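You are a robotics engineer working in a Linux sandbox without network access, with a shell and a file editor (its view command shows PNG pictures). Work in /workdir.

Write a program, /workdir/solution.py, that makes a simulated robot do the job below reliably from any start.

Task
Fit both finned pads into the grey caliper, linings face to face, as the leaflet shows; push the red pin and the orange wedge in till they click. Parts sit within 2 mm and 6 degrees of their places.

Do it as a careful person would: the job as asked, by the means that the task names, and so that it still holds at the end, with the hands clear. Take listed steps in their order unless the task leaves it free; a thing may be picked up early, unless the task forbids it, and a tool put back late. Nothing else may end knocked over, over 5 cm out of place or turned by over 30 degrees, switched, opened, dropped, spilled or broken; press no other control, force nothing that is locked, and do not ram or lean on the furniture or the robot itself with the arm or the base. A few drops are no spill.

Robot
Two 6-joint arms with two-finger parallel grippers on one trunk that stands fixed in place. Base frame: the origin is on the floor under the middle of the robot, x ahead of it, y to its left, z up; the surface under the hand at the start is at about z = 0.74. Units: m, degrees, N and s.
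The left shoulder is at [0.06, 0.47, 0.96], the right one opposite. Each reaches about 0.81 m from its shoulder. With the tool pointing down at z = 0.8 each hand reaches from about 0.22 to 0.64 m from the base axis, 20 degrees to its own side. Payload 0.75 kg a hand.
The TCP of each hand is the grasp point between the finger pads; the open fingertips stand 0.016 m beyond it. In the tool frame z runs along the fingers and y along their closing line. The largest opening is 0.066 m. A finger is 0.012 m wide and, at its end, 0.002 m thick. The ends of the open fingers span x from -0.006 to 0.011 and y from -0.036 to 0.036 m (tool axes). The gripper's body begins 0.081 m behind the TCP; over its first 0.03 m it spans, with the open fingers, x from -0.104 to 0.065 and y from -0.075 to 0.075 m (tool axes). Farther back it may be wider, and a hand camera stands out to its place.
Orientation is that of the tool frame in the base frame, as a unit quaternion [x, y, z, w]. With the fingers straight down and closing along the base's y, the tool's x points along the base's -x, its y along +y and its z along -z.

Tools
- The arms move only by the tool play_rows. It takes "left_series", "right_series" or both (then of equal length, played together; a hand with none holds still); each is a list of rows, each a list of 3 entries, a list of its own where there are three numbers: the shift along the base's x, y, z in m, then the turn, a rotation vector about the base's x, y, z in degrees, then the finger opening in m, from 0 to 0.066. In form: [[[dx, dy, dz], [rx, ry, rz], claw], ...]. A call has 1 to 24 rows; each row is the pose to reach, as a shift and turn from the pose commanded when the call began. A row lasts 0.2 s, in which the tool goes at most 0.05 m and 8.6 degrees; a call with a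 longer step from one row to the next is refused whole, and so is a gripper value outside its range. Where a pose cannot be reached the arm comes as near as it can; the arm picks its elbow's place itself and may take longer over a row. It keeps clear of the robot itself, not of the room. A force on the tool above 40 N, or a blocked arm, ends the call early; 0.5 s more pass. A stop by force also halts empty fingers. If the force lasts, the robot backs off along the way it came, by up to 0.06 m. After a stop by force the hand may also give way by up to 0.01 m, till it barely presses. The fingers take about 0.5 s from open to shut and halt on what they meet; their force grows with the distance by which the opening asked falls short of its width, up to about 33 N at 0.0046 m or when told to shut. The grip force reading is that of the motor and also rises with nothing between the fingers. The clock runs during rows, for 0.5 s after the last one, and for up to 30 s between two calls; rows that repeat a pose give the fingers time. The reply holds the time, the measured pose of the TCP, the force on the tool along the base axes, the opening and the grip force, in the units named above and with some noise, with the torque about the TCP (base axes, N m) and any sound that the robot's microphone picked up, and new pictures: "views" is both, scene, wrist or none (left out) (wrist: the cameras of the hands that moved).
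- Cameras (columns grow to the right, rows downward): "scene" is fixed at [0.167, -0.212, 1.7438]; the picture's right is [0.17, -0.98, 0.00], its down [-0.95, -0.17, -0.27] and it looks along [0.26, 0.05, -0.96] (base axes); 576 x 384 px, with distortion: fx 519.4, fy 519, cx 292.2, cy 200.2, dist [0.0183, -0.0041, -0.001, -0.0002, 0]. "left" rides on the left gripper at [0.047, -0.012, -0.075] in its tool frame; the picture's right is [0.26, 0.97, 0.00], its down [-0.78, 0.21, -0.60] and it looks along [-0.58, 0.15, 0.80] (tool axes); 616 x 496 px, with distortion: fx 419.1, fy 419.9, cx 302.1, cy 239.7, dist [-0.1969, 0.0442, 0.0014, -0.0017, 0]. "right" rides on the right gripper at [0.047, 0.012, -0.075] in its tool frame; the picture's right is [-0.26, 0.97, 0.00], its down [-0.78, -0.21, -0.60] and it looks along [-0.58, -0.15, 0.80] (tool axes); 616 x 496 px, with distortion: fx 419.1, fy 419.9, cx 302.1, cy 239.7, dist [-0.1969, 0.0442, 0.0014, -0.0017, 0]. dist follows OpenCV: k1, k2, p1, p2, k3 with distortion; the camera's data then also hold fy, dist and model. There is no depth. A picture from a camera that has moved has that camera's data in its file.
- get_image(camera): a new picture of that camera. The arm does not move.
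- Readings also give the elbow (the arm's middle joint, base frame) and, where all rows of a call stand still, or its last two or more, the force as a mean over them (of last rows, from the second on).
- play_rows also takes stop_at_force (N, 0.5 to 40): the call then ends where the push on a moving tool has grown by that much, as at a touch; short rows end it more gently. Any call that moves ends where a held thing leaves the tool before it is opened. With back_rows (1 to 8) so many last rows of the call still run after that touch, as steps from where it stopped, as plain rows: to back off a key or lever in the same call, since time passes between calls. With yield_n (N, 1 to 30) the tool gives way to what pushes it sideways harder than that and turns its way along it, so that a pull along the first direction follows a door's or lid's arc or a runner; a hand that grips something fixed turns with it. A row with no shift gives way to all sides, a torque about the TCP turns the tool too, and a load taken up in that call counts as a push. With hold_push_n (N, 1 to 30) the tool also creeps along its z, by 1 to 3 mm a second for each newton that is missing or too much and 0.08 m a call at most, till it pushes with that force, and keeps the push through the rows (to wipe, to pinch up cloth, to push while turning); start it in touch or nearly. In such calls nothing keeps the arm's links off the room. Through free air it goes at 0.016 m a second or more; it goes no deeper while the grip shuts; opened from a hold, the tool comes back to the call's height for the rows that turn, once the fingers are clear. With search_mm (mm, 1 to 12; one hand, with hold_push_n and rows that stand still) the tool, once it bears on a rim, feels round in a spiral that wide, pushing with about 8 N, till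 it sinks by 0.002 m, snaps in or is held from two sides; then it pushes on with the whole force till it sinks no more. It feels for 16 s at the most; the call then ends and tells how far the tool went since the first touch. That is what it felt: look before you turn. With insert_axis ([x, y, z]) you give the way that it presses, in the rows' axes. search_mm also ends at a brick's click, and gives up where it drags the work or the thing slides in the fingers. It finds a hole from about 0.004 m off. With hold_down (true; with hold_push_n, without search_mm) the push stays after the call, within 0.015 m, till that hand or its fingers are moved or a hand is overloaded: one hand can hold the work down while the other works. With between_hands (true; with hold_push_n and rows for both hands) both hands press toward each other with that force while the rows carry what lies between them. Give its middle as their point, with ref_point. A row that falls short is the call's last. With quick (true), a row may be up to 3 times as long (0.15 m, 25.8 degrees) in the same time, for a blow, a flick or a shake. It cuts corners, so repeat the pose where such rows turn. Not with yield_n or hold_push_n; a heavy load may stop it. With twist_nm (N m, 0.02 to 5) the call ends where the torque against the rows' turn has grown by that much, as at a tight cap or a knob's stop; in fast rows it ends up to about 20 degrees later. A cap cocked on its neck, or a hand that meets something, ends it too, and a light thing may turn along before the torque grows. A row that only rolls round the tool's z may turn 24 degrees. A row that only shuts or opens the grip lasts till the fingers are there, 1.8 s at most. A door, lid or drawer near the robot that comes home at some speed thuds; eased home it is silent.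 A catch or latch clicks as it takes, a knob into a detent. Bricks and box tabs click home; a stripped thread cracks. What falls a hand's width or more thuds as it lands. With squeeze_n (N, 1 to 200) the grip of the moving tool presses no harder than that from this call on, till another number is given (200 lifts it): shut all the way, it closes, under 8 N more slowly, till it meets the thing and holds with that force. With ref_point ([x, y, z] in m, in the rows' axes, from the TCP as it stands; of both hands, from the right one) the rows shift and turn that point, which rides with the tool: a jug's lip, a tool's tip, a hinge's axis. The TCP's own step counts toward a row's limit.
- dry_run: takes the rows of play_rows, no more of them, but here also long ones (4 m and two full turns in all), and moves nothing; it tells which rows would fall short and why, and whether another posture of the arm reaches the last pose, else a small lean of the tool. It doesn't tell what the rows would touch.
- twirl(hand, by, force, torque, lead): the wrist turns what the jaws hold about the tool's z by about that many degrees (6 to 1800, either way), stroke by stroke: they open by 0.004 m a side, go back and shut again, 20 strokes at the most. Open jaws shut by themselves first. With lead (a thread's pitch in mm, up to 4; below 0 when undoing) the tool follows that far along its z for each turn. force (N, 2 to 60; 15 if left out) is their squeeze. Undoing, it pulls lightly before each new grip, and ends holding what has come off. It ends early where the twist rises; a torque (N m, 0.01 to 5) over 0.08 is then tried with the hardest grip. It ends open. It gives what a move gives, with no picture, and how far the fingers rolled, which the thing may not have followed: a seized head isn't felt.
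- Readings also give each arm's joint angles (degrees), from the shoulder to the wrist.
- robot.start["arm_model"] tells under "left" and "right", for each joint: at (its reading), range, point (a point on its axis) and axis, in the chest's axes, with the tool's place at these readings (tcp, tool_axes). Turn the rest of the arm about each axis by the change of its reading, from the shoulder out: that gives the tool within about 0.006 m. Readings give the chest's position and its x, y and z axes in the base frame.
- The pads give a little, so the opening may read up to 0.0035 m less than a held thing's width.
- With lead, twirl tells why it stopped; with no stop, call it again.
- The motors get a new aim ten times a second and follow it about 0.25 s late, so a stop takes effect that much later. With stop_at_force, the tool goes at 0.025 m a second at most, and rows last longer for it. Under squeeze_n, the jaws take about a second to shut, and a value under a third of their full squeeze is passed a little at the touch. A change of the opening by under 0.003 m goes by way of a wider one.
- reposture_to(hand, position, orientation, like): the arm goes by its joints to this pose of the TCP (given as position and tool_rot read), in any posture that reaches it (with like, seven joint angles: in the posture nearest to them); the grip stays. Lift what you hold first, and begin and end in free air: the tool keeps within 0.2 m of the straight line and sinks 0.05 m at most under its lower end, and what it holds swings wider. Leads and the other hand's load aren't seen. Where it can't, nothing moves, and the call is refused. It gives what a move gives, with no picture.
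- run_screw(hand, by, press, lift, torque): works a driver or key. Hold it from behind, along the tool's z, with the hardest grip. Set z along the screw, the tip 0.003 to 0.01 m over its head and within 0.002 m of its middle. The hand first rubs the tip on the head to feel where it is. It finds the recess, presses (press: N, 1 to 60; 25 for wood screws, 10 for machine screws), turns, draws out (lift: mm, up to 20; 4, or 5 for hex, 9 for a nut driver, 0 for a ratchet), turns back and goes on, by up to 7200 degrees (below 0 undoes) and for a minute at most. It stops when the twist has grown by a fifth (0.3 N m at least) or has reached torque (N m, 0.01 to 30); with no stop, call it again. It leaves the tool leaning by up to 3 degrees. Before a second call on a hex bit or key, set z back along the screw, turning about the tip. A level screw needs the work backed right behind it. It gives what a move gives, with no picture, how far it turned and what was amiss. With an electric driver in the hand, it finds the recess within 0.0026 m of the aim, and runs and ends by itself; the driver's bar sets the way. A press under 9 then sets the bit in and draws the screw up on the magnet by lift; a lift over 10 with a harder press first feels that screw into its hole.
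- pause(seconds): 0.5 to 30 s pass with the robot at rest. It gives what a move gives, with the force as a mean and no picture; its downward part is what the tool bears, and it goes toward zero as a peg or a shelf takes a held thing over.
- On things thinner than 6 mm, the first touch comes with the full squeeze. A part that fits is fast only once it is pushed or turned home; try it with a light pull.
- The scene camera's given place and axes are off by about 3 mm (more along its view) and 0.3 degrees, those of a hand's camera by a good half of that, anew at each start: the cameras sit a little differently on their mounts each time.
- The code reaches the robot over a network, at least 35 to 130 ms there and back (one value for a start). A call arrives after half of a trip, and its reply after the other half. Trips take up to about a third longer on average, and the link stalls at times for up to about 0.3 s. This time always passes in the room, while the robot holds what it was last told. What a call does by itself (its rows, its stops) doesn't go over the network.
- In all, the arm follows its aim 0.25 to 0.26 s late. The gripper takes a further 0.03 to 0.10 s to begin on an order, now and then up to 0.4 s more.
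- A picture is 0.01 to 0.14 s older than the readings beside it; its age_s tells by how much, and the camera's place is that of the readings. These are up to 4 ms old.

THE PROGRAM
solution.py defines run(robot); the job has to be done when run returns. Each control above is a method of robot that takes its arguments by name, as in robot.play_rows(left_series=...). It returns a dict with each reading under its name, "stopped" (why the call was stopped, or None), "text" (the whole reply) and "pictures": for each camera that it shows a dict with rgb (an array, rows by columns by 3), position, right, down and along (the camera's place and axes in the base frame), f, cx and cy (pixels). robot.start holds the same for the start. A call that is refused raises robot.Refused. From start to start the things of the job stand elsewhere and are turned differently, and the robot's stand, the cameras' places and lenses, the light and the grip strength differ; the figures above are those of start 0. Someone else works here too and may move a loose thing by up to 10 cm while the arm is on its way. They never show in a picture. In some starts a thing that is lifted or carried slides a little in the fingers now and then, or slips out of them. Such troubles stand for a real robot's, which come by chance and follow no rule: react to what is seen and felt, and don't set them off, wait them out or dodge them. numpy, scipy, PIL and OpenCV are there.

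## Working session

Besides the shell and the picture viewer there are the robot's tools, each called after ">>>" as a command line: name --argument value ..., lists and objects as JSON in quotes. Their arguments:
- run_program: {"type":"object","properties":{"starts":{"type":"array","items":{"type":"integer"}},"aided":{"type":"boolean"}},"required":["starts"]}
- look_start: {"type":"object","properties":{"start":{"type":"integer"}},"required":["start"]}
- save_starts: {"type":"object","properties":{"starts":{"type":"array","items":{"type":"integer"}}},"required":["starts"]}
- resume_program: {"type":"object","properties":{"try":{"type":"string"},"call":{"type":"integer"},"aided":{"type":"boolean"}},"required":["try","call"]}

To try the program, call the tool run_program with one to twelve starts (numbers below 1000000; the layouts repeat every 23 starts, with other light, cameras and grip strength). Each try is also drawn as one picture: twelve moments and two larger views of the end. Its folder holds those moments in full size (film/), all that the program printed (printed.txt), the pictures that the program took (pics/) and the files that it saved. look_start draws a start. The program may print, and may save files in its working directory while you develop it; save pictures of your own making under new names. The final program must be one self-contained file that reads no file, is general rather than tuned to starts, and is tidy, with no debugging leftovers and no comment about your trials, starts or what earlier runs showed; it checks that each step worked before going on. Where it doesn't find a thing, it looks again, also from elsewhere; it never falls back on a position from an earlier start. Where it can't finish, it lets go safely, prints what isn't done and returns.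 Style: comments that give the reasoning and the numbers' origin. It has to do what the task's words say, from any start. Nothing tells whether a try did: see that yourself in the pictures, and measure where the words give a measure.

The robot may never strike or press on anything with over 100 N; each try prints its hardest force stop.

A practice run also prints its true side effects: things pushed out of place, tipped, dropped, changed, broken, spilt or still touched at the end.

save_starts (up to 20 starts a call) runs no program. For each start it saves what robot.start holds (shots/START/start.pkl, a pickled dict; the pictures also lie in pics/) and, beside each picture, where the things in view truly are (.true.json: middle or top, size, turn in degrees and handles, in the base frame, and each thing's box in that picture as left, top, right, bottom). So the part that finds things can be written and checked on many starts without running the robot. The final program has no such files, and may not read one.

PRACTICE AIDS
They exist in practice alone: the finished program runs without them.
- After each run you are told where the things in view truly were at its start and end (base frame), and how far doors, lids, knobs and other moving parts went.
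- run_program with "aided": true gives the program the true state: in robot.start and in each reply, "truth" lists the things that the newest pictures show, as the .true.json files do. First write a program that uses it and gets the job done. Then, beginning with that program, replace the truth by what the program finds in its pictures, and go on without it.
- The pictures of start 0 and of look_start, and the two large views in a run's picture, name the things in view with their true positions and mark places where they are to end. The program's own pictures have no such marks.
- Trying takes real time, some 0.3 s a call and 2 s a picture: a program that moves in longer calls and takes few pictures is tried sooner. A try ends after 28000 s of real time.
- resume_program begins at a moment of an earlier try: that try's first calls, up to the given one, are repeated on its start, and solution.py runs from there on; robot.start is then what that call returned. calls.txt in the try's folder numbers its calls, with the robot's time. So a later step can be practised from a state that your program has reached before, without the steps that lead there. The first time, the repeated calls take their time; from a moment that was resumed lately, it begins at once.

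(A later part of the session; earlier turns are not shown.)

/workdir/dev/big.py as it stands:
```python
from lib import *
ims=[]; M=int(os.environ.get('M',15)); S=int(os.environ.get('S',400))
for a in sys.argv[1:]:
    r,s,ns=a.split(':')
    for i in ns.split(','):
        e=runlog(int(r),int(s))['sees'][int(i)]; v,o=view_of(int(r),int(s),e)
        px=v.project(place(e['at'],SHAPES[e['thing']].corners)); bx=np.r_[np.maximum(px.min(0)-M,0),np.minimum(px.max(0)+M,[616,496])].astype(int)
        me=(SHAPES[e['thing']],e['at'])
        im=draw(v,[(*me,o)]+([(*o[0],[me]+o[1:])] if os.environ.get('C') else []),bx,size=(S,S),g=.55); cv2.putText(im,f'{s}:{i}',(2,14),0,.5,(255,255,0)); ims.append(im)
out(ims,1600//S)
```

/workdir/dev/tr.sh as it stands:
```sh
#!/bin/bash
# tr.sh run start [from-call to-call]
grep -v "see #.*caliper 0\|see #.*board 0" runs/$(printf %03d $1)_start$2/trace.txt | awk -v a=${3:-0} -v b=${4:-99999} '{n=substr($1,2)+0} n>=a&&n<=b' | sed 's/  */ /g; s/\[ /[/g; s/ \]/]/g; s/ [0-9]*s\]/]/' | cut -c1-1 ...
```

```bash
cd /workdir && bash dev/tr.sh 30 137 180 215 | cut -c1-120; bash dev/tr.sh 30 137 243 256 | cut -c1-120; bash dev/tr.sh 30 125 0 110 | grep -v push| cut -c1-120;  M=60 S=400 python3 dev/big.py 30:137:100,103,104,106,128,129 30:160:98,99
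```

```text
[180] see #100 r pad 0.51 n241 [0.1 0.2 0.2 0.1 -0. 0.1]
[180] entered True nose [-0.7 0.3 20.4] tail [-0.7 0.2 20.4]
[181] push [0.7 -0.2 -3.5] 0N miss [-0.1 -0.1 -0.7] F [-11.7, 3.4, 3.5] w 26.9 q2 92
[182] push [0.1 0.1 -3.5] 0N miss [-0.1 0.2 0.1] F [2.1, -0.4, 4.2] w 26.9 q2 92
[183] push [0.1 -0.2 -2.8] 0N miss [-0.2 0.2 0.3] F [-11.3, 5.3, 4.5] w 26.9 q2 92
[186] entered True nose [-0.1 0.3 0.1] tail [-0.3 -0.2 0.1]
[186] entered True nose [0. -0. 10.4] tail [0. -0. 10.4]
[186] measure pad second pad
[192] see #103 l pad 0.22 n165 [-0.4 -2.5 -2.8 -11.9 11.3 -2.9]
[192] see #104 l pad 0.29 n255 [-1.1 0. 1.9 0.7 -4.1 0.9]
[192] entered False nose [-3.9 -5.9 -0.1] tail [1.2 1.5 -1.2]
[192] plan second pad [496. 135. 834.] left w28 lean 30 skew -15 relay 8s
[192] take pad left 
[195] see #106 l pad 0.45 n141 [0.4 -0.6 0.1 -0.3 -3. 0.9]
[197] see #108 l pad 0.44 n127 [0.4 0.2 0.2 0.4 -1.1 0.1]
[200] push [-0. 0. 3.5] 0N miss [-1. -0.1 -0.5] F [-0.6, 0.6, -9.5] w 27.7 q2 59
[201] push [1. 0.2 3.5] 0N miss [-1.2 -0.2 -0.6] F [-1.0, -0.6, -9.1] w 27.7 q2 58
[202] push [1.2 0.2 3.5] 0N miss [-1.3 -0.2 -3.1] F [19.0, -22.1, -4.9] w 27.7 q2 59
[203] push [1.3 0.2 3.5] 3N miss [-1. -0. -2.] F [-0.3, -3.6, -9.9] w 27.7 q2 58
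[204] push [1. 0. 3.5] 6N miss [-0.8 -0.3 0.3] F [-6.2, 2.8, -11.4] w 27.7 q2 58
[205] push [0.8 0.3 3.5] 6N miss [-0.7 -0.4 0.2] F [14.5, -18.7, -6.0] w 27.7 q2 57
[206] push [0.7 0.4 3.5] 6N miss [-0.9 -0.4 -2.2] F [10.1, -14.3, -8.5] w 27.7 q2 57
[207] push [0.9 0.4 3.5] 9N miss [-1. -0.2 -1.3] F [12.0, -17.3, -9.9] w 27.7 q2 57
[208] push [1. 0.2 3.5] 9N miss [-0.7 -0.5 0.2] F [3.1, -8.1, -10.7] w 27.7 q2 57
[209] push [0.7 0.5 3.5] 9N miss [5.8 2.8 11.9] F [1.0, -0.8, -8.1] w 27.4 q2 56
[210] entered False nose [5.6 -3.9 37.7] tail [6.8 3.8 36.9]
[210] lay_down left 
[211] see #110 l pad 0.51 n302 [2.1 3.8 -0.3 11.5 -8. 0.2]
[215] push [0.5 -0.5 -5.5] 0N miss [1.6 -0.8 -0.3] F [-6.4, 5.9, 5.8] w 27.4 q2 112
[243] push [0.2 0.3 -3.5] 0N miss [-0.2 -0.4 -0.2] F [2.5, -0.7, 4.5] w 26.9 q2 91
[244] push [0.2 0.4 -3.5] 0N miss [-0.2 -0. -1.] F [-1.8, 0.0, 5.6] w 26.9 q2 91
[247] entered True nose [-0.1 0.3 0.1] tail [-0.2 -0.2 0.1]
[247] entered True nose [0. 0. 11.5] tail [0. 0. 11.5]
[247] measure pad second pad
[253] see #128 l pad NOT SEEN 
[253] see #129 l pad 0.31 n259 [-0.1 -0.2 0. -0.2 -0.5 0.6]
[253] entered True nose [0.1 -0.2 0.1] tail [-0.3 -0.1 0.1]
[253] inspect pin
[2] survey
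[17] see #3 l caliper NOT SEEN 
[28] see #12 l wedge 0.34 n173 [0.6 -0. -0.8 1.7 1. -0.4]
[28] see #13 r pin 0.56 n134 [0. -0.2 -0. -0.1 -0. 0.7]
[28] inspect pad
[34] see #17 r pad 0.65 n306 [-1.2 0.1 -0.6 -0.3 0.6 -0.1]
[34] see #18 l pad NOT SEEN 
[34] inspect pad
[38] see #23 l pad 0.50 n321 [1.5 0.1 -0.3 0.4 -1.1 0.4]
[38] see #24 l pad 0.47 n321 [-0.8 0.4 1.6 -0.9 0.6 -0.2]
[38] plan first pad [395. -51. 742.] right w28 lean 46 skew 0 relay 10s
[38] take pad right 
[43] see #26 r pad 0.55 n357 [0.7 0.1 0.5 0.6 -0.5 0.]
[45] see #28 r pad 0.55 n343 [-0.2 0. 0.3 0.1 0.1 0.1]
[54] lay_down right 
[55] see #30 r pad 0.60 n310 [-0.2 -0.9 0.9 -0.1 0.2 0.6]
[63] inspect pad
[70] see #31 l pad 0.51 n356 [-1.6 -0.5 0.9 -1.4 5.1 0.1]
[70] see #32 r pad 0.67 n401 [1.1 -0. -0.3 1.1 -3.7 0.3]
[70] inspect pad
[75] see #37 r pad 0.64 n332 [-0.6 -0.1 -0.9 0.2 -0.3 0.1]
[75] see #38 r pad 0.41 n314 [0. 0. 1.3 -0.2 0.3 -0.1]
[75] plan first pad [307. 118. 744.] right w28 lean 60 skew 0 0s
[75] take pad right 
[77] see #39 r pad 0.55 n360 [0.8 0.3 -0.3 -0. -1.3 -0.1]
[79] see #40 r pad 0.57 n339 [0. 0. 0.1 0. -0.1 -0.1]
[82] insert right first pad
[83] see #41 r pad 0.58 n264 [-0.4 0.5 1. -0.1 0.1 -0.2]
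[86] see #43 r pad 0.63 n263 [0.1 -0.1 0.1 0. -0. -0.]
[89] see #45 l pad 0.26 n169 [0.2 -0.7 -0.3 0.4 -0.1 -0.2]
[91] see #47 r pad 0.63 n263 [-0. 0.2 -0. -0.1 0.1 0.1]
[92] see #49 l pad 0.24 n198 [0.1 -0.2 0.1 0.1 0. -0.1]
[96] see #51 l pad NOT SEEN 
[96] see #52 l pad NOT SEEN 
[102] entered False nose [1.9 -2.8 36.9] tail [1.3 -2.8 36.9]
[103] see #54 l pad 0.24 n196 [-2.4 1.3 -2.1 1.9 10.1 6.7]
[106] see #56 r pad 0.60 n269 [1.7 -0.5 0.7 -1.9 -6.8 -4.1]
[107] see #58 l pad 0.26 n214 [0. -0.6 1.2 -0.3 -0.6 -0.4]
[110] see #60 l pad 0.21 n203 [0.2 -0.6 0.6 -0.8 -0.8 -1.8]
[110] entered False nose [-0.3 -0.3 24.5] tail [-0.9 0. 24.5]
```

View /workdir/v/a.png

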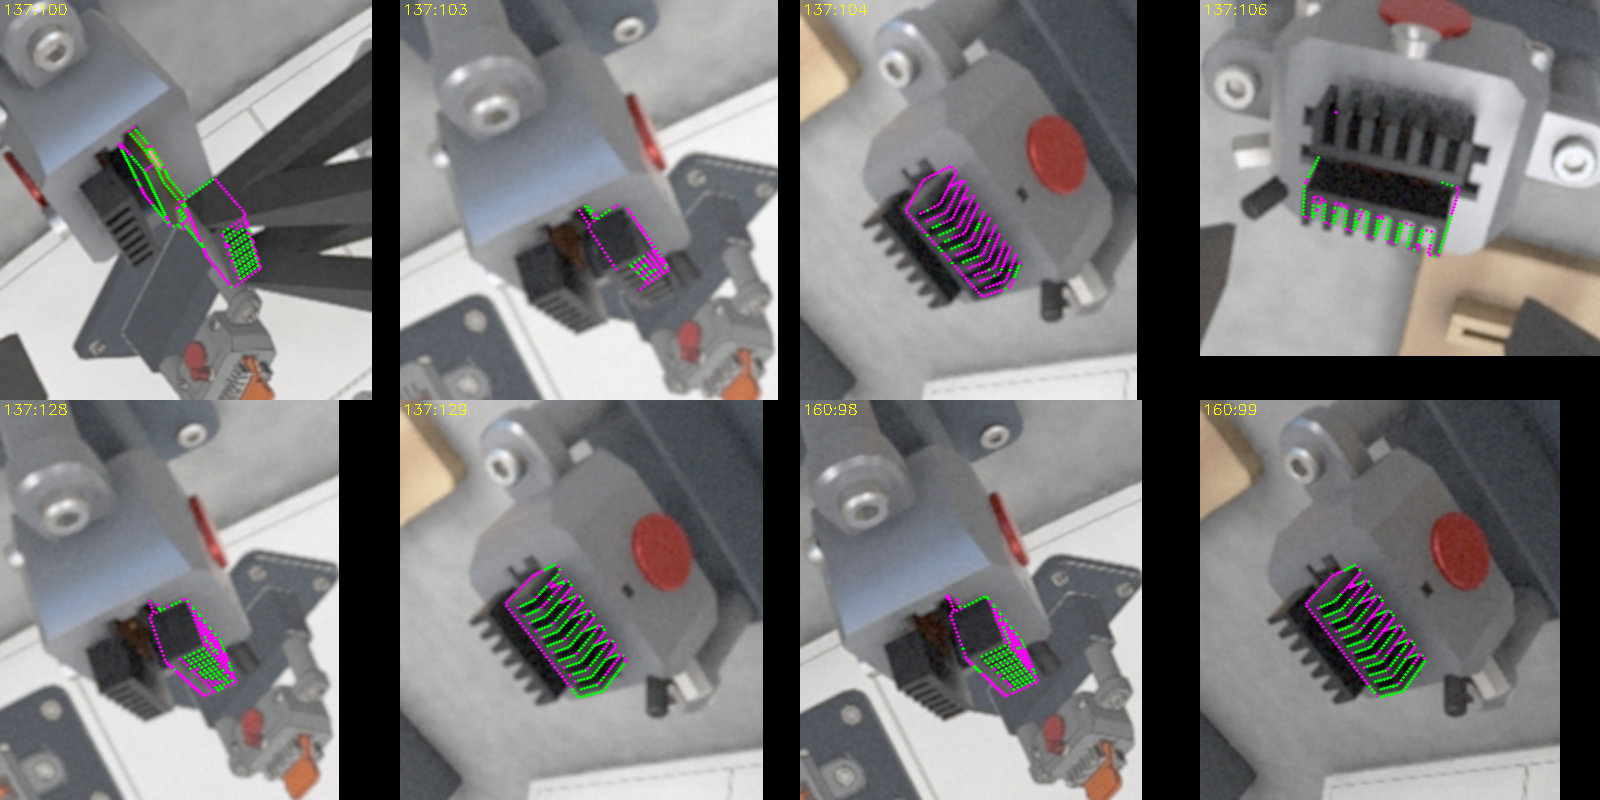

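```bash
cd /workdir && wc -l src/* && cat src/60_sight.py
```

```text
  235 src/10_geometry.py
   98 src/20_parts.py
  272 src/30_view.py
   61 src/40_belief.py
  276 src/50_arm.py
  135 src/60_sight.py
  172 src/65_cell.py
  130 src/68_search.py
  229 src/70_hands.py
  339 src/80_job.py
 1947 total
# ---------------------------------------------------------------- the things and their places


class Thing:
    """Something whose pose the filter keeps, in the room or in the axes of what holds it."""

    def __init__(self, name, shape, stances, blur, belief):
        self.name, self.shape, self.stances, self.belief = name, shape, stances, belief
        self.blur = blur  # by what share its size in a picture may deceive
        self.unknown = belief.add(pose(), spread(1, 1))
        self.holder, self.grip, self.known, self.lost = None, None, False, False

    @property
    def at(self):
        return (self.holder.at if self.holder else pose()) @ self.unknown.value

    @property
    def middle(self):
        return place(self.at, self.shape.middle)

    @property
    def unknowns(self):
        return [self.unknown] + (self.holder.unknowns if self.holder else [])

    def doubt(self, T, shifts, turns, pivot=None):
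        """Covariance of pose T with turns about the thing's own axes; a round pin has no roll to tell."""
        turns = np.multiply(turns, [1, 0.01 if self.shape is PIN else 1, 1])
        return about(spread(shifts, turns, T), T, self.shape.middle if pivot is None else pivot)

    def put(self, T, shifts, turns, holder=None, pivot=None):
        """Begin afresh at pose T in the room."""
        self.holder, self.known, self.lost = holder, True, False
        self.belief.reset(self.unknown, inv(holder.at) @ T if holder else T)
        self.loosen(shifts, turns, pivot)

    def loosen(self, shifts, turns, pivot=None):
        """It may have moved by about so much; the shifts go along its holder's axes."""
        self.belief.loosen(self.unknown, self.doubt(self.unknown.value, shifts, turns, pivot))


class Sight:
    """Finds and tracks the things in the hand cameras' pictures."""

    # Share of a shape's edges that must show. True fits reach 0.35 to 0.7, false ones 0.25.
    SURE = 0.3
    FAINT = 0.21  # the same where few poses come into question, as in the caliper: false ones reach 0.18

    def __init__(self, belief):
        self.belief = belief
        self.caliper = Thing("caliper", CALIPER, stances(CALIPER, [0], range(-18, 19, 6)), 0.003, belief)
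        self.leaflet = Thing("leaflet", LEAFLET, [], 0, belief)
        self.pad_board = Thing("pad board", PAD_BOARD, stances(PAD_BOARD, [0], range(0, 360, 6)), 0.006, belief)
        self.pin_board = Thing("pin board", PIN_BOARD, stances(PIN_BOARD, [0], range(0, 360, 6)), 0.006, belief)
        # A loose pad lies on its fins and its lower edge, or on its lining.
        self.pads = [Thing("pad", PAD, stances(PAD, (76, -96), range(0, 360, 12)), 0.006, belief) for _ in range(2)]
        self.pin = Thing("pin", PIN, stances(PIN, [-3], range(0, 360, 8)), 0.03, belief)
        # The wedge looks alike on either face, so the two share the yaws between them.
        faces = stances(WEDGE, [88.5], range(0, 360, 20)) + stances(WEDGE, [-88.5], range(10, 360, 20))
        self.wedge = Thing("wedge", WEDGE, faces, 0.008, belief)
        self.boards, self.parts = [self.pin_board, self.pad_board], [*self.pads, self.pin, self.wedge]
        self.things = [self.caliper, self.leaflet, *self.boards, *self.parts]

    def others(self, thing):
        return [(t.shape, t.at) for t in self.things if t.known and t is not thing]

    def see(self, view, thing, starts=()):
        """Fit a thing in a view and learn from it. Gives the fit, or None if it isn't there."""
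        arm = view.arm
        view.at = arm.camera(view.q)
        unknowns = list(dict.fromkeys(arm.unknowns + thing.unknowns))

        def apparent():
            return view.at @ inv(arm.camera(view.q)) @ thing.at

        def floor(blur):
            """However sharp the picture, lens and model err by a tenth of a millimetre across the
            line of sight, and by more in what only sizes tell: distance and slant."""
            sight = thing.middle - view.at[:3, 3]
            across = np.eye(3) - np.outer(unit(sight), unit(sight))
            sizes = block_diag(np.outer(sight, sight) * blur ** 2, across * np.degrees(2 * blur - 0.004) ** 2)
            return about(spread(0.1, np.degrees(0.15 / thing.shape.size)) + sizes, expected, thing.shape.middle)

        expected, slopes = self.belief.expect(apparent, unknowns)
        doubt = slopes @ self.belief.doubt @ slopes.T + floor(min(thing.blur, 0.006))
        confined = thing.holder is self.caliper or thing.holder and thing in self.pads
        least, fits = self.FAINT if confined else self.SURE, []

        def worth(fit):
            step = gap(fit.at, expected)
            return fit.merit / (1 + step @ np.linalg.solve(doubt, step) / 12 ** 2) * (fit.score >= least)

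        for width in (2, 5):
            if all(fit.score < 1.4 * self.SURE for fit in fits):
                fits += fits_near(view, thing.shape, expected, width ** 2 * doubt, self.others(thing), starts)
        fit = max(fits, key=worth, default=None)
        if fit is None or fit.score < least:
            return None
        self.belief.learn(apparent, unknowns, fit, floor(thing.blur))
        view.at = arm.camera(view.q)
        return fit

    def candidates(self, view, thing, low, high, height=0):
        """Fits of a thing in any of its stances within an area, the best first."""
        small = thing in self.parts  # these may lie on or lean against the rest
        doubts = (6, 12) if small else (8, (2, 2, 4))
        key = thing.shape, *low, *high, height
        if key not in view.sought:
            raised = [shift(height * Z) @ T for T in thing.stances]
            view.sought[key] = seek(view, thing.shape, raised, low, high, 8 if small else 3)
        fits = [Fit(view, thing.shape, T, thing.doubt(T, *doubts), 6, self.others(thing)) for _, T in view.sought[key]]
        return sorted(fits, key=lambda fit: -fit.merit)

    def resting(self, thing, fit):
        """Depth is what a picture tells worst: slide a fit along the line of sight till it lies on something."""
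        sight = unit(place(fit.at, thing.shape.middle) - fit.view.at[:3, 3])
        grounds = [(SURROUNDINGS[0], self.caliper.at)] + self.others(thing)
        depth = -8.0
        for _ in range(8):
            depth += min(apart(thing.shape, shift(depth * sight) @ fit.at, *ground, 3) for ground in grounds)
        return shift(np.clip(depth, -8, 8) * sight) @ fit.at

    def find_leaflet(self, views):
        """Its foot is the line behind the caliper along which the bench gives way to white paper."""
        along, best = np.arange(-400, 401, 10), 0
        for yaw, x in itertools.product(range(-20, 21), range(55, 190, 2)):
            T = self.caliper.at @ pose(rz(yaw), [x, 0, 0])
            step = np.zeros(len(along))
            for view in views:
                bench, paper = (view.project(place(T, np.c_[along * 0 + dx, along, along * 0])) for dx in (-3, 3))
                rise = np.log((view.colours(paper).sum(1) + 30) / (view.colours(bench).sum(1) + 30))
                step = np.maximum(step, np.minimum(rise, 0.3) * view.is_free(bench) * view.is_free(paper))
            sums = np.convolve(step, np.ones(42), "same")
            if sums.max() > best:
                best = sums.max()
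                self.leaflet.put(T @ shift([0, along[sums.argmax()], 0]), 3, 1)
```

```bash
cd /workdir && cat src/80_job.py
```

```text
# ---------------------------------------------------------------- the job


class Seat:
    """Where a part belongs, in the caliper's axes, and how it gets there."""

    def __init__(self, name, parts, point, turns, way, mouth, releases):
        self.name, self.parts, self.point, self.way = name, parts, np.array(point, float), way
        self.turns = turns  # the turns in which the part may sit there
        self.mouth = mouth  # how far short of its seat the part first meets the caliper
        self.releases = releases  # how far short of it the fingers may let go
        self.shape = parts[0].shape
        self.part = None  # the part that is known to sit there
        self.tried = False  # whether a part has been brought there, and so may have fallen in
        self.presses = 0  # how often the part in it has been pressed; after two it has to come out
        self.views = []  # the last pictures that showed nothing there
        along = self.shape.corners @ way
        self.nose = along.max() * way
        self.tail = self.shape.corners[along < along.min() + 0.01].mean(0)

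    def at(self, R, short=0):
        return pose(R, self.point - short * self.way)


class Planner(Hands):
    """Chooses the part, arm and grip for a seat."""

    def seat_cost(self, arm, seat, R, tool):
        """The strain of bringing a part, held with the tool at this pose in its axes, to its seat."""
        tools = [self.caliper.at @ seat.at(R, short) @ tool for short in (seat.mouth + 12, seat.releases[0])]
        # Strain counts for more here than elsewhere: a stretched arm lands up to 4 mm astray.
        return 2.5 * max(arm.cost(T) for T in tools) + 2 * tools[0][2, 1] ** 2

    def best_turn(self, arm, seat, tool):
        return min(((self.seat_cost(arm, seat, R, tool), R) for R in seat.turns), key=lambda option: option[0])

    def release(self, part, seat, R, tool, width):
        """How far short of the seat the fingers have to let go."""
        obstacles = self.obstacles(part)
        for short in seat.releases:
            T = self.caliper.at @ seat.at(R, short) @ tool
            if all(self.room(T, opening, obstacles, 2) > 0.7 for opening in (width, width + 8)):
                return short
        return np.inf

    def plan(self, parts, seat):
        """Which part to take, with which arm and grip, and where to put it down first, if anywhere."""
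        fitting = [(grip.cost + self.best_turn(arm, seat, grip.square)[0], arm, grip)
                   for arm in self.arms for grip in FITTING_GRIPS[seat.shape]]
        fitting = sorted((option for option in fitting if option[0] < np.inf), key=lambda option: option[0])

        @functools.cache
        def early(arm, grip):
            _, R = self.best_turn(arm, seat, grip.square)
            return max(self.release(parts[0], seat, R, tool, grip.width) for tool in (grip.square, grip.tool)) / 10

        best, cost = cheapest([(cost + self.reach_cost(arm, part.at, grip), part, arm, grip, None)
                               for part in parts for cost, arm, grip in fitting],
                              lambda part, arm, grip, _: self.way_in(part, part.at, grip)[1] + early(arm, grip))
        least = cheapest(fitting, early)[1]
        for tilts, part in itertools.product(WAYS_DOWN[seat.shape], parts):
            # A second grip is a second chance to fumble, and toppling a third.
            fumble = 4 + 2 * (tilts[0] != tilts[1])
            if cost > least + fumble + 1:
                relay, more = self.plan_relay(part, tilts, fitting, early)
                if more + fumble < cost:
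                    best, cost = [part, *relay[:3]], more + fumble
        return best

    def plan_relay(self, part, tilts, fitting, early):
        """The best arm, grip and pose to put a part down so that one of the fitting grips can then take it."""
        def off_bench(tilt, height, tool, opening):
            T = self.caliper.at @ shift(height * Z) @ stances(part.shape, [tilt], [0])[0]
            return self.room(T @ tool, opening, self.obstacles()[:1], 2) > 1

        def rescue(arm, grip):
            fits = off_bench(tilts[0], 5, grip.square, grip.width + 8)
            return self.way_in(part, part.at, grip)[1] if fits else np.inf

        @functools.cache
        def retakes(k):
            return [(cost + self.reach_cost(arm, lying[k], grip), arm, grip) for cost, arm, grip in steep]

        def detour(k):
            """Failing that, it can be put down once more; lying crosswise it is the easiest to get at."""
            return 12 + 4 * abs(lying[k][0, 2])

        def bound(k):
            return min([detour(k)] + [cost for cost, *_ in retakes(k)])

        @functools.cache
        def retake(k):
            _, cost = cheapest(retakes(k), lambda arm, grip: early(arm, grip) + self.way_in(part, lying[k], grip)[1])
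            return min(cost, detour(k))

        def tightness(arm, grip, T, k):
            cost = self.drop(part, T, grip.square, grip.width) / 5
            return cost if cost == np.inf else cost + retake(k) - bound(k)

        put, lying = (self.free_places(part, stances(part.shape, [tilt], range(0, 360, 20))) for tilt in tilts)
        steep = [(cost, arm, grip) for cost, arm, grip in fitting
                 if off_bench(tilts[1], 0, grip.at(grip.depths[-1]), grip.width + 5)][:10]
        rescues = [(grip.cost + self.reach_cost(arm, part.at, grip), arm, grip)
                   for grip in RESCUE_GRIPS[part.shape] for arm in self.arms]
        return cheapest([(cost + self.reach_cost(arm, T, grip) + bound(k), arm, grip, T, k)
                         for cost, arm, grip in itertools.islice(ranked(rescues, rescue), 10)
                         for k, T in enumerate(put)], tightness)


class Job(Planner):
    """Fits the parts in the leaflet's order."""

    def __init__(self, robot):
        super().__init__(robot)
        # A pad falls home by itself once its plate is in the pocket.
        drops, rolls = (4, 7, 10, 13), [ry(a) for a in sorted(range(-60, 61, 12), key=abs)]
        self.seats = [Seat("first pad", self.pads, (0, -4.55, 75.2), [rz(0)], -Z, 26, drops),
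                      Seat("second pad", self.pads, (0, 4.55, 75.2), [rz(180)], -Z, 26, drops),
                      Seat("pin", [self.pin], (0, -31.9, 96.9), rolls, Y, 40, (0, 4, 20)),
                      Seat("wedge", [self.wedge], (0, 0, 79.6), [rz(0), rz(180)], -Z, 35, (0, 3, 8))]

    def offset(self, part, seat):
        """How far a part is short of its seat, how far its nose is off the way there, and its slant."""
        T = inv(self.caliper.at) @ part.at
        nose = place(T, seat.nose) - seat.point - seat.nose
        slant = max(angle(T[:3, :3] @ seat.way, seat.way), min(angle(T[:3, 1], R[:, 1]) for R in seat.turns))
        return -nose @ seat.way, norm(np.cross(nose, seat.way)), slant

    def entered(self, part, seat):
        short, aside, slant = self.offset(part, seat)
        return part.known and part in seat.parts and -5 < short < seat.mouth - 3 and aside < 3.5 and slant < 15

    def withdraw(self, arm, seat):
        """Free the held part from the caliper or from where it lies; the wedge's holder is 13 mm deep."""
        short, aside, _ = self.offset(self.load(arm), seat)
        if aside < 15 and -20 < short < seat.mouth + 10:
            way = -self.caliper.at[:3, :3] @ seat.way
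            self.shove(arm, shift((seat.mouth + 10 - short) * way) @ arm.at, way)
        else:
            arm.follow(arm.line(shift(28 * Z) @ arm.at, 4, arm.nearest), force=0 * Z)
        self.check_hold(arm)
        if self.entered(self.load(arm), seat):
            raise Trouble(f"the {seat.name} does not come out")

    def insert(self, arm, seat):
        """Bring the held part into its seat while the other hand watches from the side, and let go."""
        part = self.load(arm)

        def tool(short):
            return self.caliper.at @ seat.at(R, short) @ inv(part.unknown.value)

        def release():
            hold = inv(part.unknown.value)
            short = self.release(part, seat, R, hold, arm.width)
            if short + self.seat_cost(arm, seat, R, hold) == np.inf or norm(gap(hold, part.grip.tool)[3:]) > 25:
                self.errand = arm, arm.q
                raise Trouble(f"the {seat.name} has slid too far in the fingers")
            return short

        def loosen(mm):
            self.check_hold(arm)
            part.loosen((mm, mm / 4, mm), (3 * mm, mm, mm), part.grip.point)

        self.watch(arm, part)
        _, R = self.best_turn(arm, seat, inv(part.unknown.value))
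        release()
        seat.tried, seat.presses = True, 0
        self.sounds.clear()
        self.travel(arm, arm.nearest(tool(seat.mouth + 20)))
        loosen(1.5)
        self.watch(arm, part)
        # The hand's own camera can't tell how the part has swung about the fingers' closing line.
        # A pad shows best from its copper back.
        views, y = [], np.sign(seat.point[1]) if part in self.pads else -arm.side
        while not (views and self.watch(arm.other, part, views[-1])):
            if len(views) == 3:
                raise Trouble(f"the {seat.name} is not to be seen in the fingers")
            views.append(self.look_at(part, 185, [arm.other], views, [-1, 0.4 * y, 0.35], [arm.at, tool(0)]))
        for _ in range(7):
            release()
            arm.settle(tool(seat.mouth + 6), 2)
            loosen(0.4)
            self.watch(arm, part)
            self.watch(arm.other, part)
            release()
            arm.settle(tool(seat.mouth + 3), 0.7 + np.abs(seat.way + 0.4 * X))
            arm.glide(tool(seat.mouth - 6), 2, force=0 * Z)
            loosen(0.7)
            if self.watch(arm.other, part) and self.entered(part, seat):
                break
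            self.withdraw(arm, seat)
            loosen(2)
            self.watch(arm.other, part)
        else:
            raise Trouble(f"the {seat.name} does not enter the caliper")
        self.shove(arm, tool(release() or -5), self.caliper.at[:3, :3] @ seat.way)
        part.put(self.caliper.at @ seat.at(R, max(self.offset(part, seat)[0], 0)), 0.3, 0.7, self.caliper)
        self.let_go(arm)

    def shove(self, arm, goal, way):
        """Work the tool along a way to a pose, pushing 3 N harder at each stall. Ends at a click.

        The arm is ten times stiffer along itself than across: merely aiming ahead would push
        aslant, and jam the pin in its bore."""
        force, steer, fast = 0, 0 * way, self.clicked()
        for _ in range(40):
            short = gap(goal, arm.at)[:3] @ way
            if short < 1.5 or force > 18 or self.clicked() > fast:
                break
            with contextlib.suppress(Stopped):
                arm.glide(shift(min(3.5 - short, 0) * way) @ goal, 1.5, force * way + steer)
            self.check_hold(arm)
            miss = gap(goal, arm.at)[:3]
            gone = short - miss @ way
            force = max(force + 3 * (gone < min(short, 3.5) / 2) - 2 * (gone > 4), 0)
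            # A blocked tool also strays from its line; up to 2 N for each mm bring it back.
            steer = 0.6 * steer + 0.8 * np.clip(miss - (miss @ way) * way, -1.5, 1.5) * (force > 0)
        arm.rest()

    def clicked(self):
        return bool(self.sounds) and self.sounds[-1] != "pop"

    def measure(self, part, seat):
        """Look from two sides whether a part is in its seat, and how deep."""
        if not part.known:
            part.put(self.caliper.at @ seat.at(seat.turns[0]), 1, 1)
        views, y = [], 1 if seat.point[1] > 0 else -1
        for side in ([-1, 0.4 * y, 0.35], [-0.4, y, 0.9]):
            views.append(self.look_at(part, 170, self.arms, seat.views, side))
            self.see(views[-1], self.caliper)

        def score(T):
            doubt = part.doubt(T, 0.7, play)
            return np.mean([Fit(view, part.shape, T, doubt, 3 * play, self.others(part)).score for view in views])

        play = 2 if part in self.pads else 1  # degrees by which it rocks in its seat
        T = max((self.caliper.at @ seat.at(seat.turns[0], short) for short in range(0, seat.mouth, 2)), key=score)
        part.put(T, 0.4 + np.abs(seat.way), play, self.caliper)
        if score(T) < self.FAINT or not any([self.see(view, part) for view in views]):
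            part.holder, part.known, seat.views = None, False, views
        return part.known

    def press(self, part, seat):
        """Push a part that sits proud home with the leading corner of the shut fingertips."""
        tail, way = seat.point + part.unknown.value[:3, :3] @ seat.tail, self.caliper.at[:3, :3] @ seat.way
        back = shift(-(self.offset(part, seat)[0] + 5) * way)
        options = []
        for arm, yaw, lean in itertools.product(self.arms, range(-60, 61, 20), (-50, -35, -20, 20, 35, 50)):
            axes = rz(yaw) @ leaning(lean)
            home = self.caliper.at @ pose(axes, tail) @ shift(-TIPS - 5 * np.sign(axes[:, 0] @ seat.way) * X)
            cost = max(arm.cost(T) for T in (home, back @ home))
            options.append((cost + angle(axes[:, 2], seat.way) / 30, arm, home))
        best, _ = cheapest(options, lambda arm, home: 0 if min(self.room(home, 0, self.obstacles(part), 2),
                                                               self.room(back @ home, 0, self.obstacles(), 5) - 3) > 0.7 else np.inf)
        if not best:
            raise Trouble(f"no hand can press the {seat.name} home")
        arm, home = best
        arm.opening = 0
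        self.travel(arm, arm.nearest(back @ home @ shift(-25 * Z)))
        arm.settle(back @ home)
        self.shove(arm, shift(5 * way) @ home, way)
        arm.glide(shift(-8 * way) @ arm.at @ shift(-25 * Z), force=0 * Z)

    def find(self, seat):
        """The part that is in the seat, or else those that could go there, as close looks confirm them."""
        parts = [part for part in seat.parts if not any(self.entered(part, other) for other in self.seats if other is not seat)]
        for part in sorted(parts, key=lambda part: not part.known):
            if self.entered(part, seat) or seat.tried and not part.known:
                if self.measure(part, seat):
                    return [part]
                break
        if not all(thing.known and not thing.lost for thing in parts + self.boards):
            self.survey()
        parts = [part for part in parts if part.known and self.inspect(part)]
        if not parts:
            raise Trouble(f"the {seat.name} is not to be found")
        return parts

    def attempt(self, seat):
        """See how things stand, and take the next step towards filling a seat."""
        parts = self.find(seat)
        part = max(parts, key=lambda part: self.entered(part, seat))
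        if self.entered(part, seat):
            # A catch that two hard presses can't make click, with the part in place, has taken unheard.
            if self.offset(part, seat)[0] < 1.5 and (seat.shape is PAD or self.clicked() or seat.presses > 1):
                seat.part = part
                return
            seat.presses += 1
            if seat.presses == 2 and part is self.pin:
                self.seats[0].part = self.seats[1].part = None  # a pad that sits proud would block it
            if seat.presses <= 2:
                return self.press(part, seat)
        plan = self.plan(parts, seat)
        if not plan:
            return self.slide(parts)
        part, arm, grip, stopover = plan
        self.take(part, arm, grip)
        self.withdraw(arm, seat)
        if stopover is None:
            self.insert(arm, seat)
        else:
            self.lay_down(arm, stopover)

    def recover(self, seat):
        """Get both hands empty and clear of the work; a part that has entered its seat stays there."""
        for arm in sorted(self.arms, key=lambda arm: not self.load(arm)):
            for last in (False, False, True):
                with self.trying():
                    part = self.load(arm)
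                    if part and (last or self.entered(part, seat) and seat.presses <= 2):
                        part.put(part.at, 2, 4)
                        self.let_go(arm)
                    elif part:
                        self.withdraw(arm, seat)
                        self.lay_down(arm)
                    elif self.room(arm.at, arm.width, self.obstacles(), 12) < 12:
                        self.let_go(arm)
                    break

    def work(self):
        for arm in sorted(self.arms, key=lambda arm: -arm.side * arm.at[1, 3]):
            arm.assign(arm.parked)
        for _ in range(40):
            seat = next((seat for seat in self.seats if not seat.part), None)
            if not seat:
                break
            with self.trying():
                self.attempt(seat)
            self.recover(seat)
        for arm in self.arms:
            with self.trying():
                self.travel(arm, arm.parked)


def run(robot):
    job = Job(robot)
    job.work()
    missing = [seat.name for seat in job.seats if not seat.part]
    print(f"Not fitted: {', '.join(missing)}." if missing else "Both pads, the pin and the wedge are fitted.")
```

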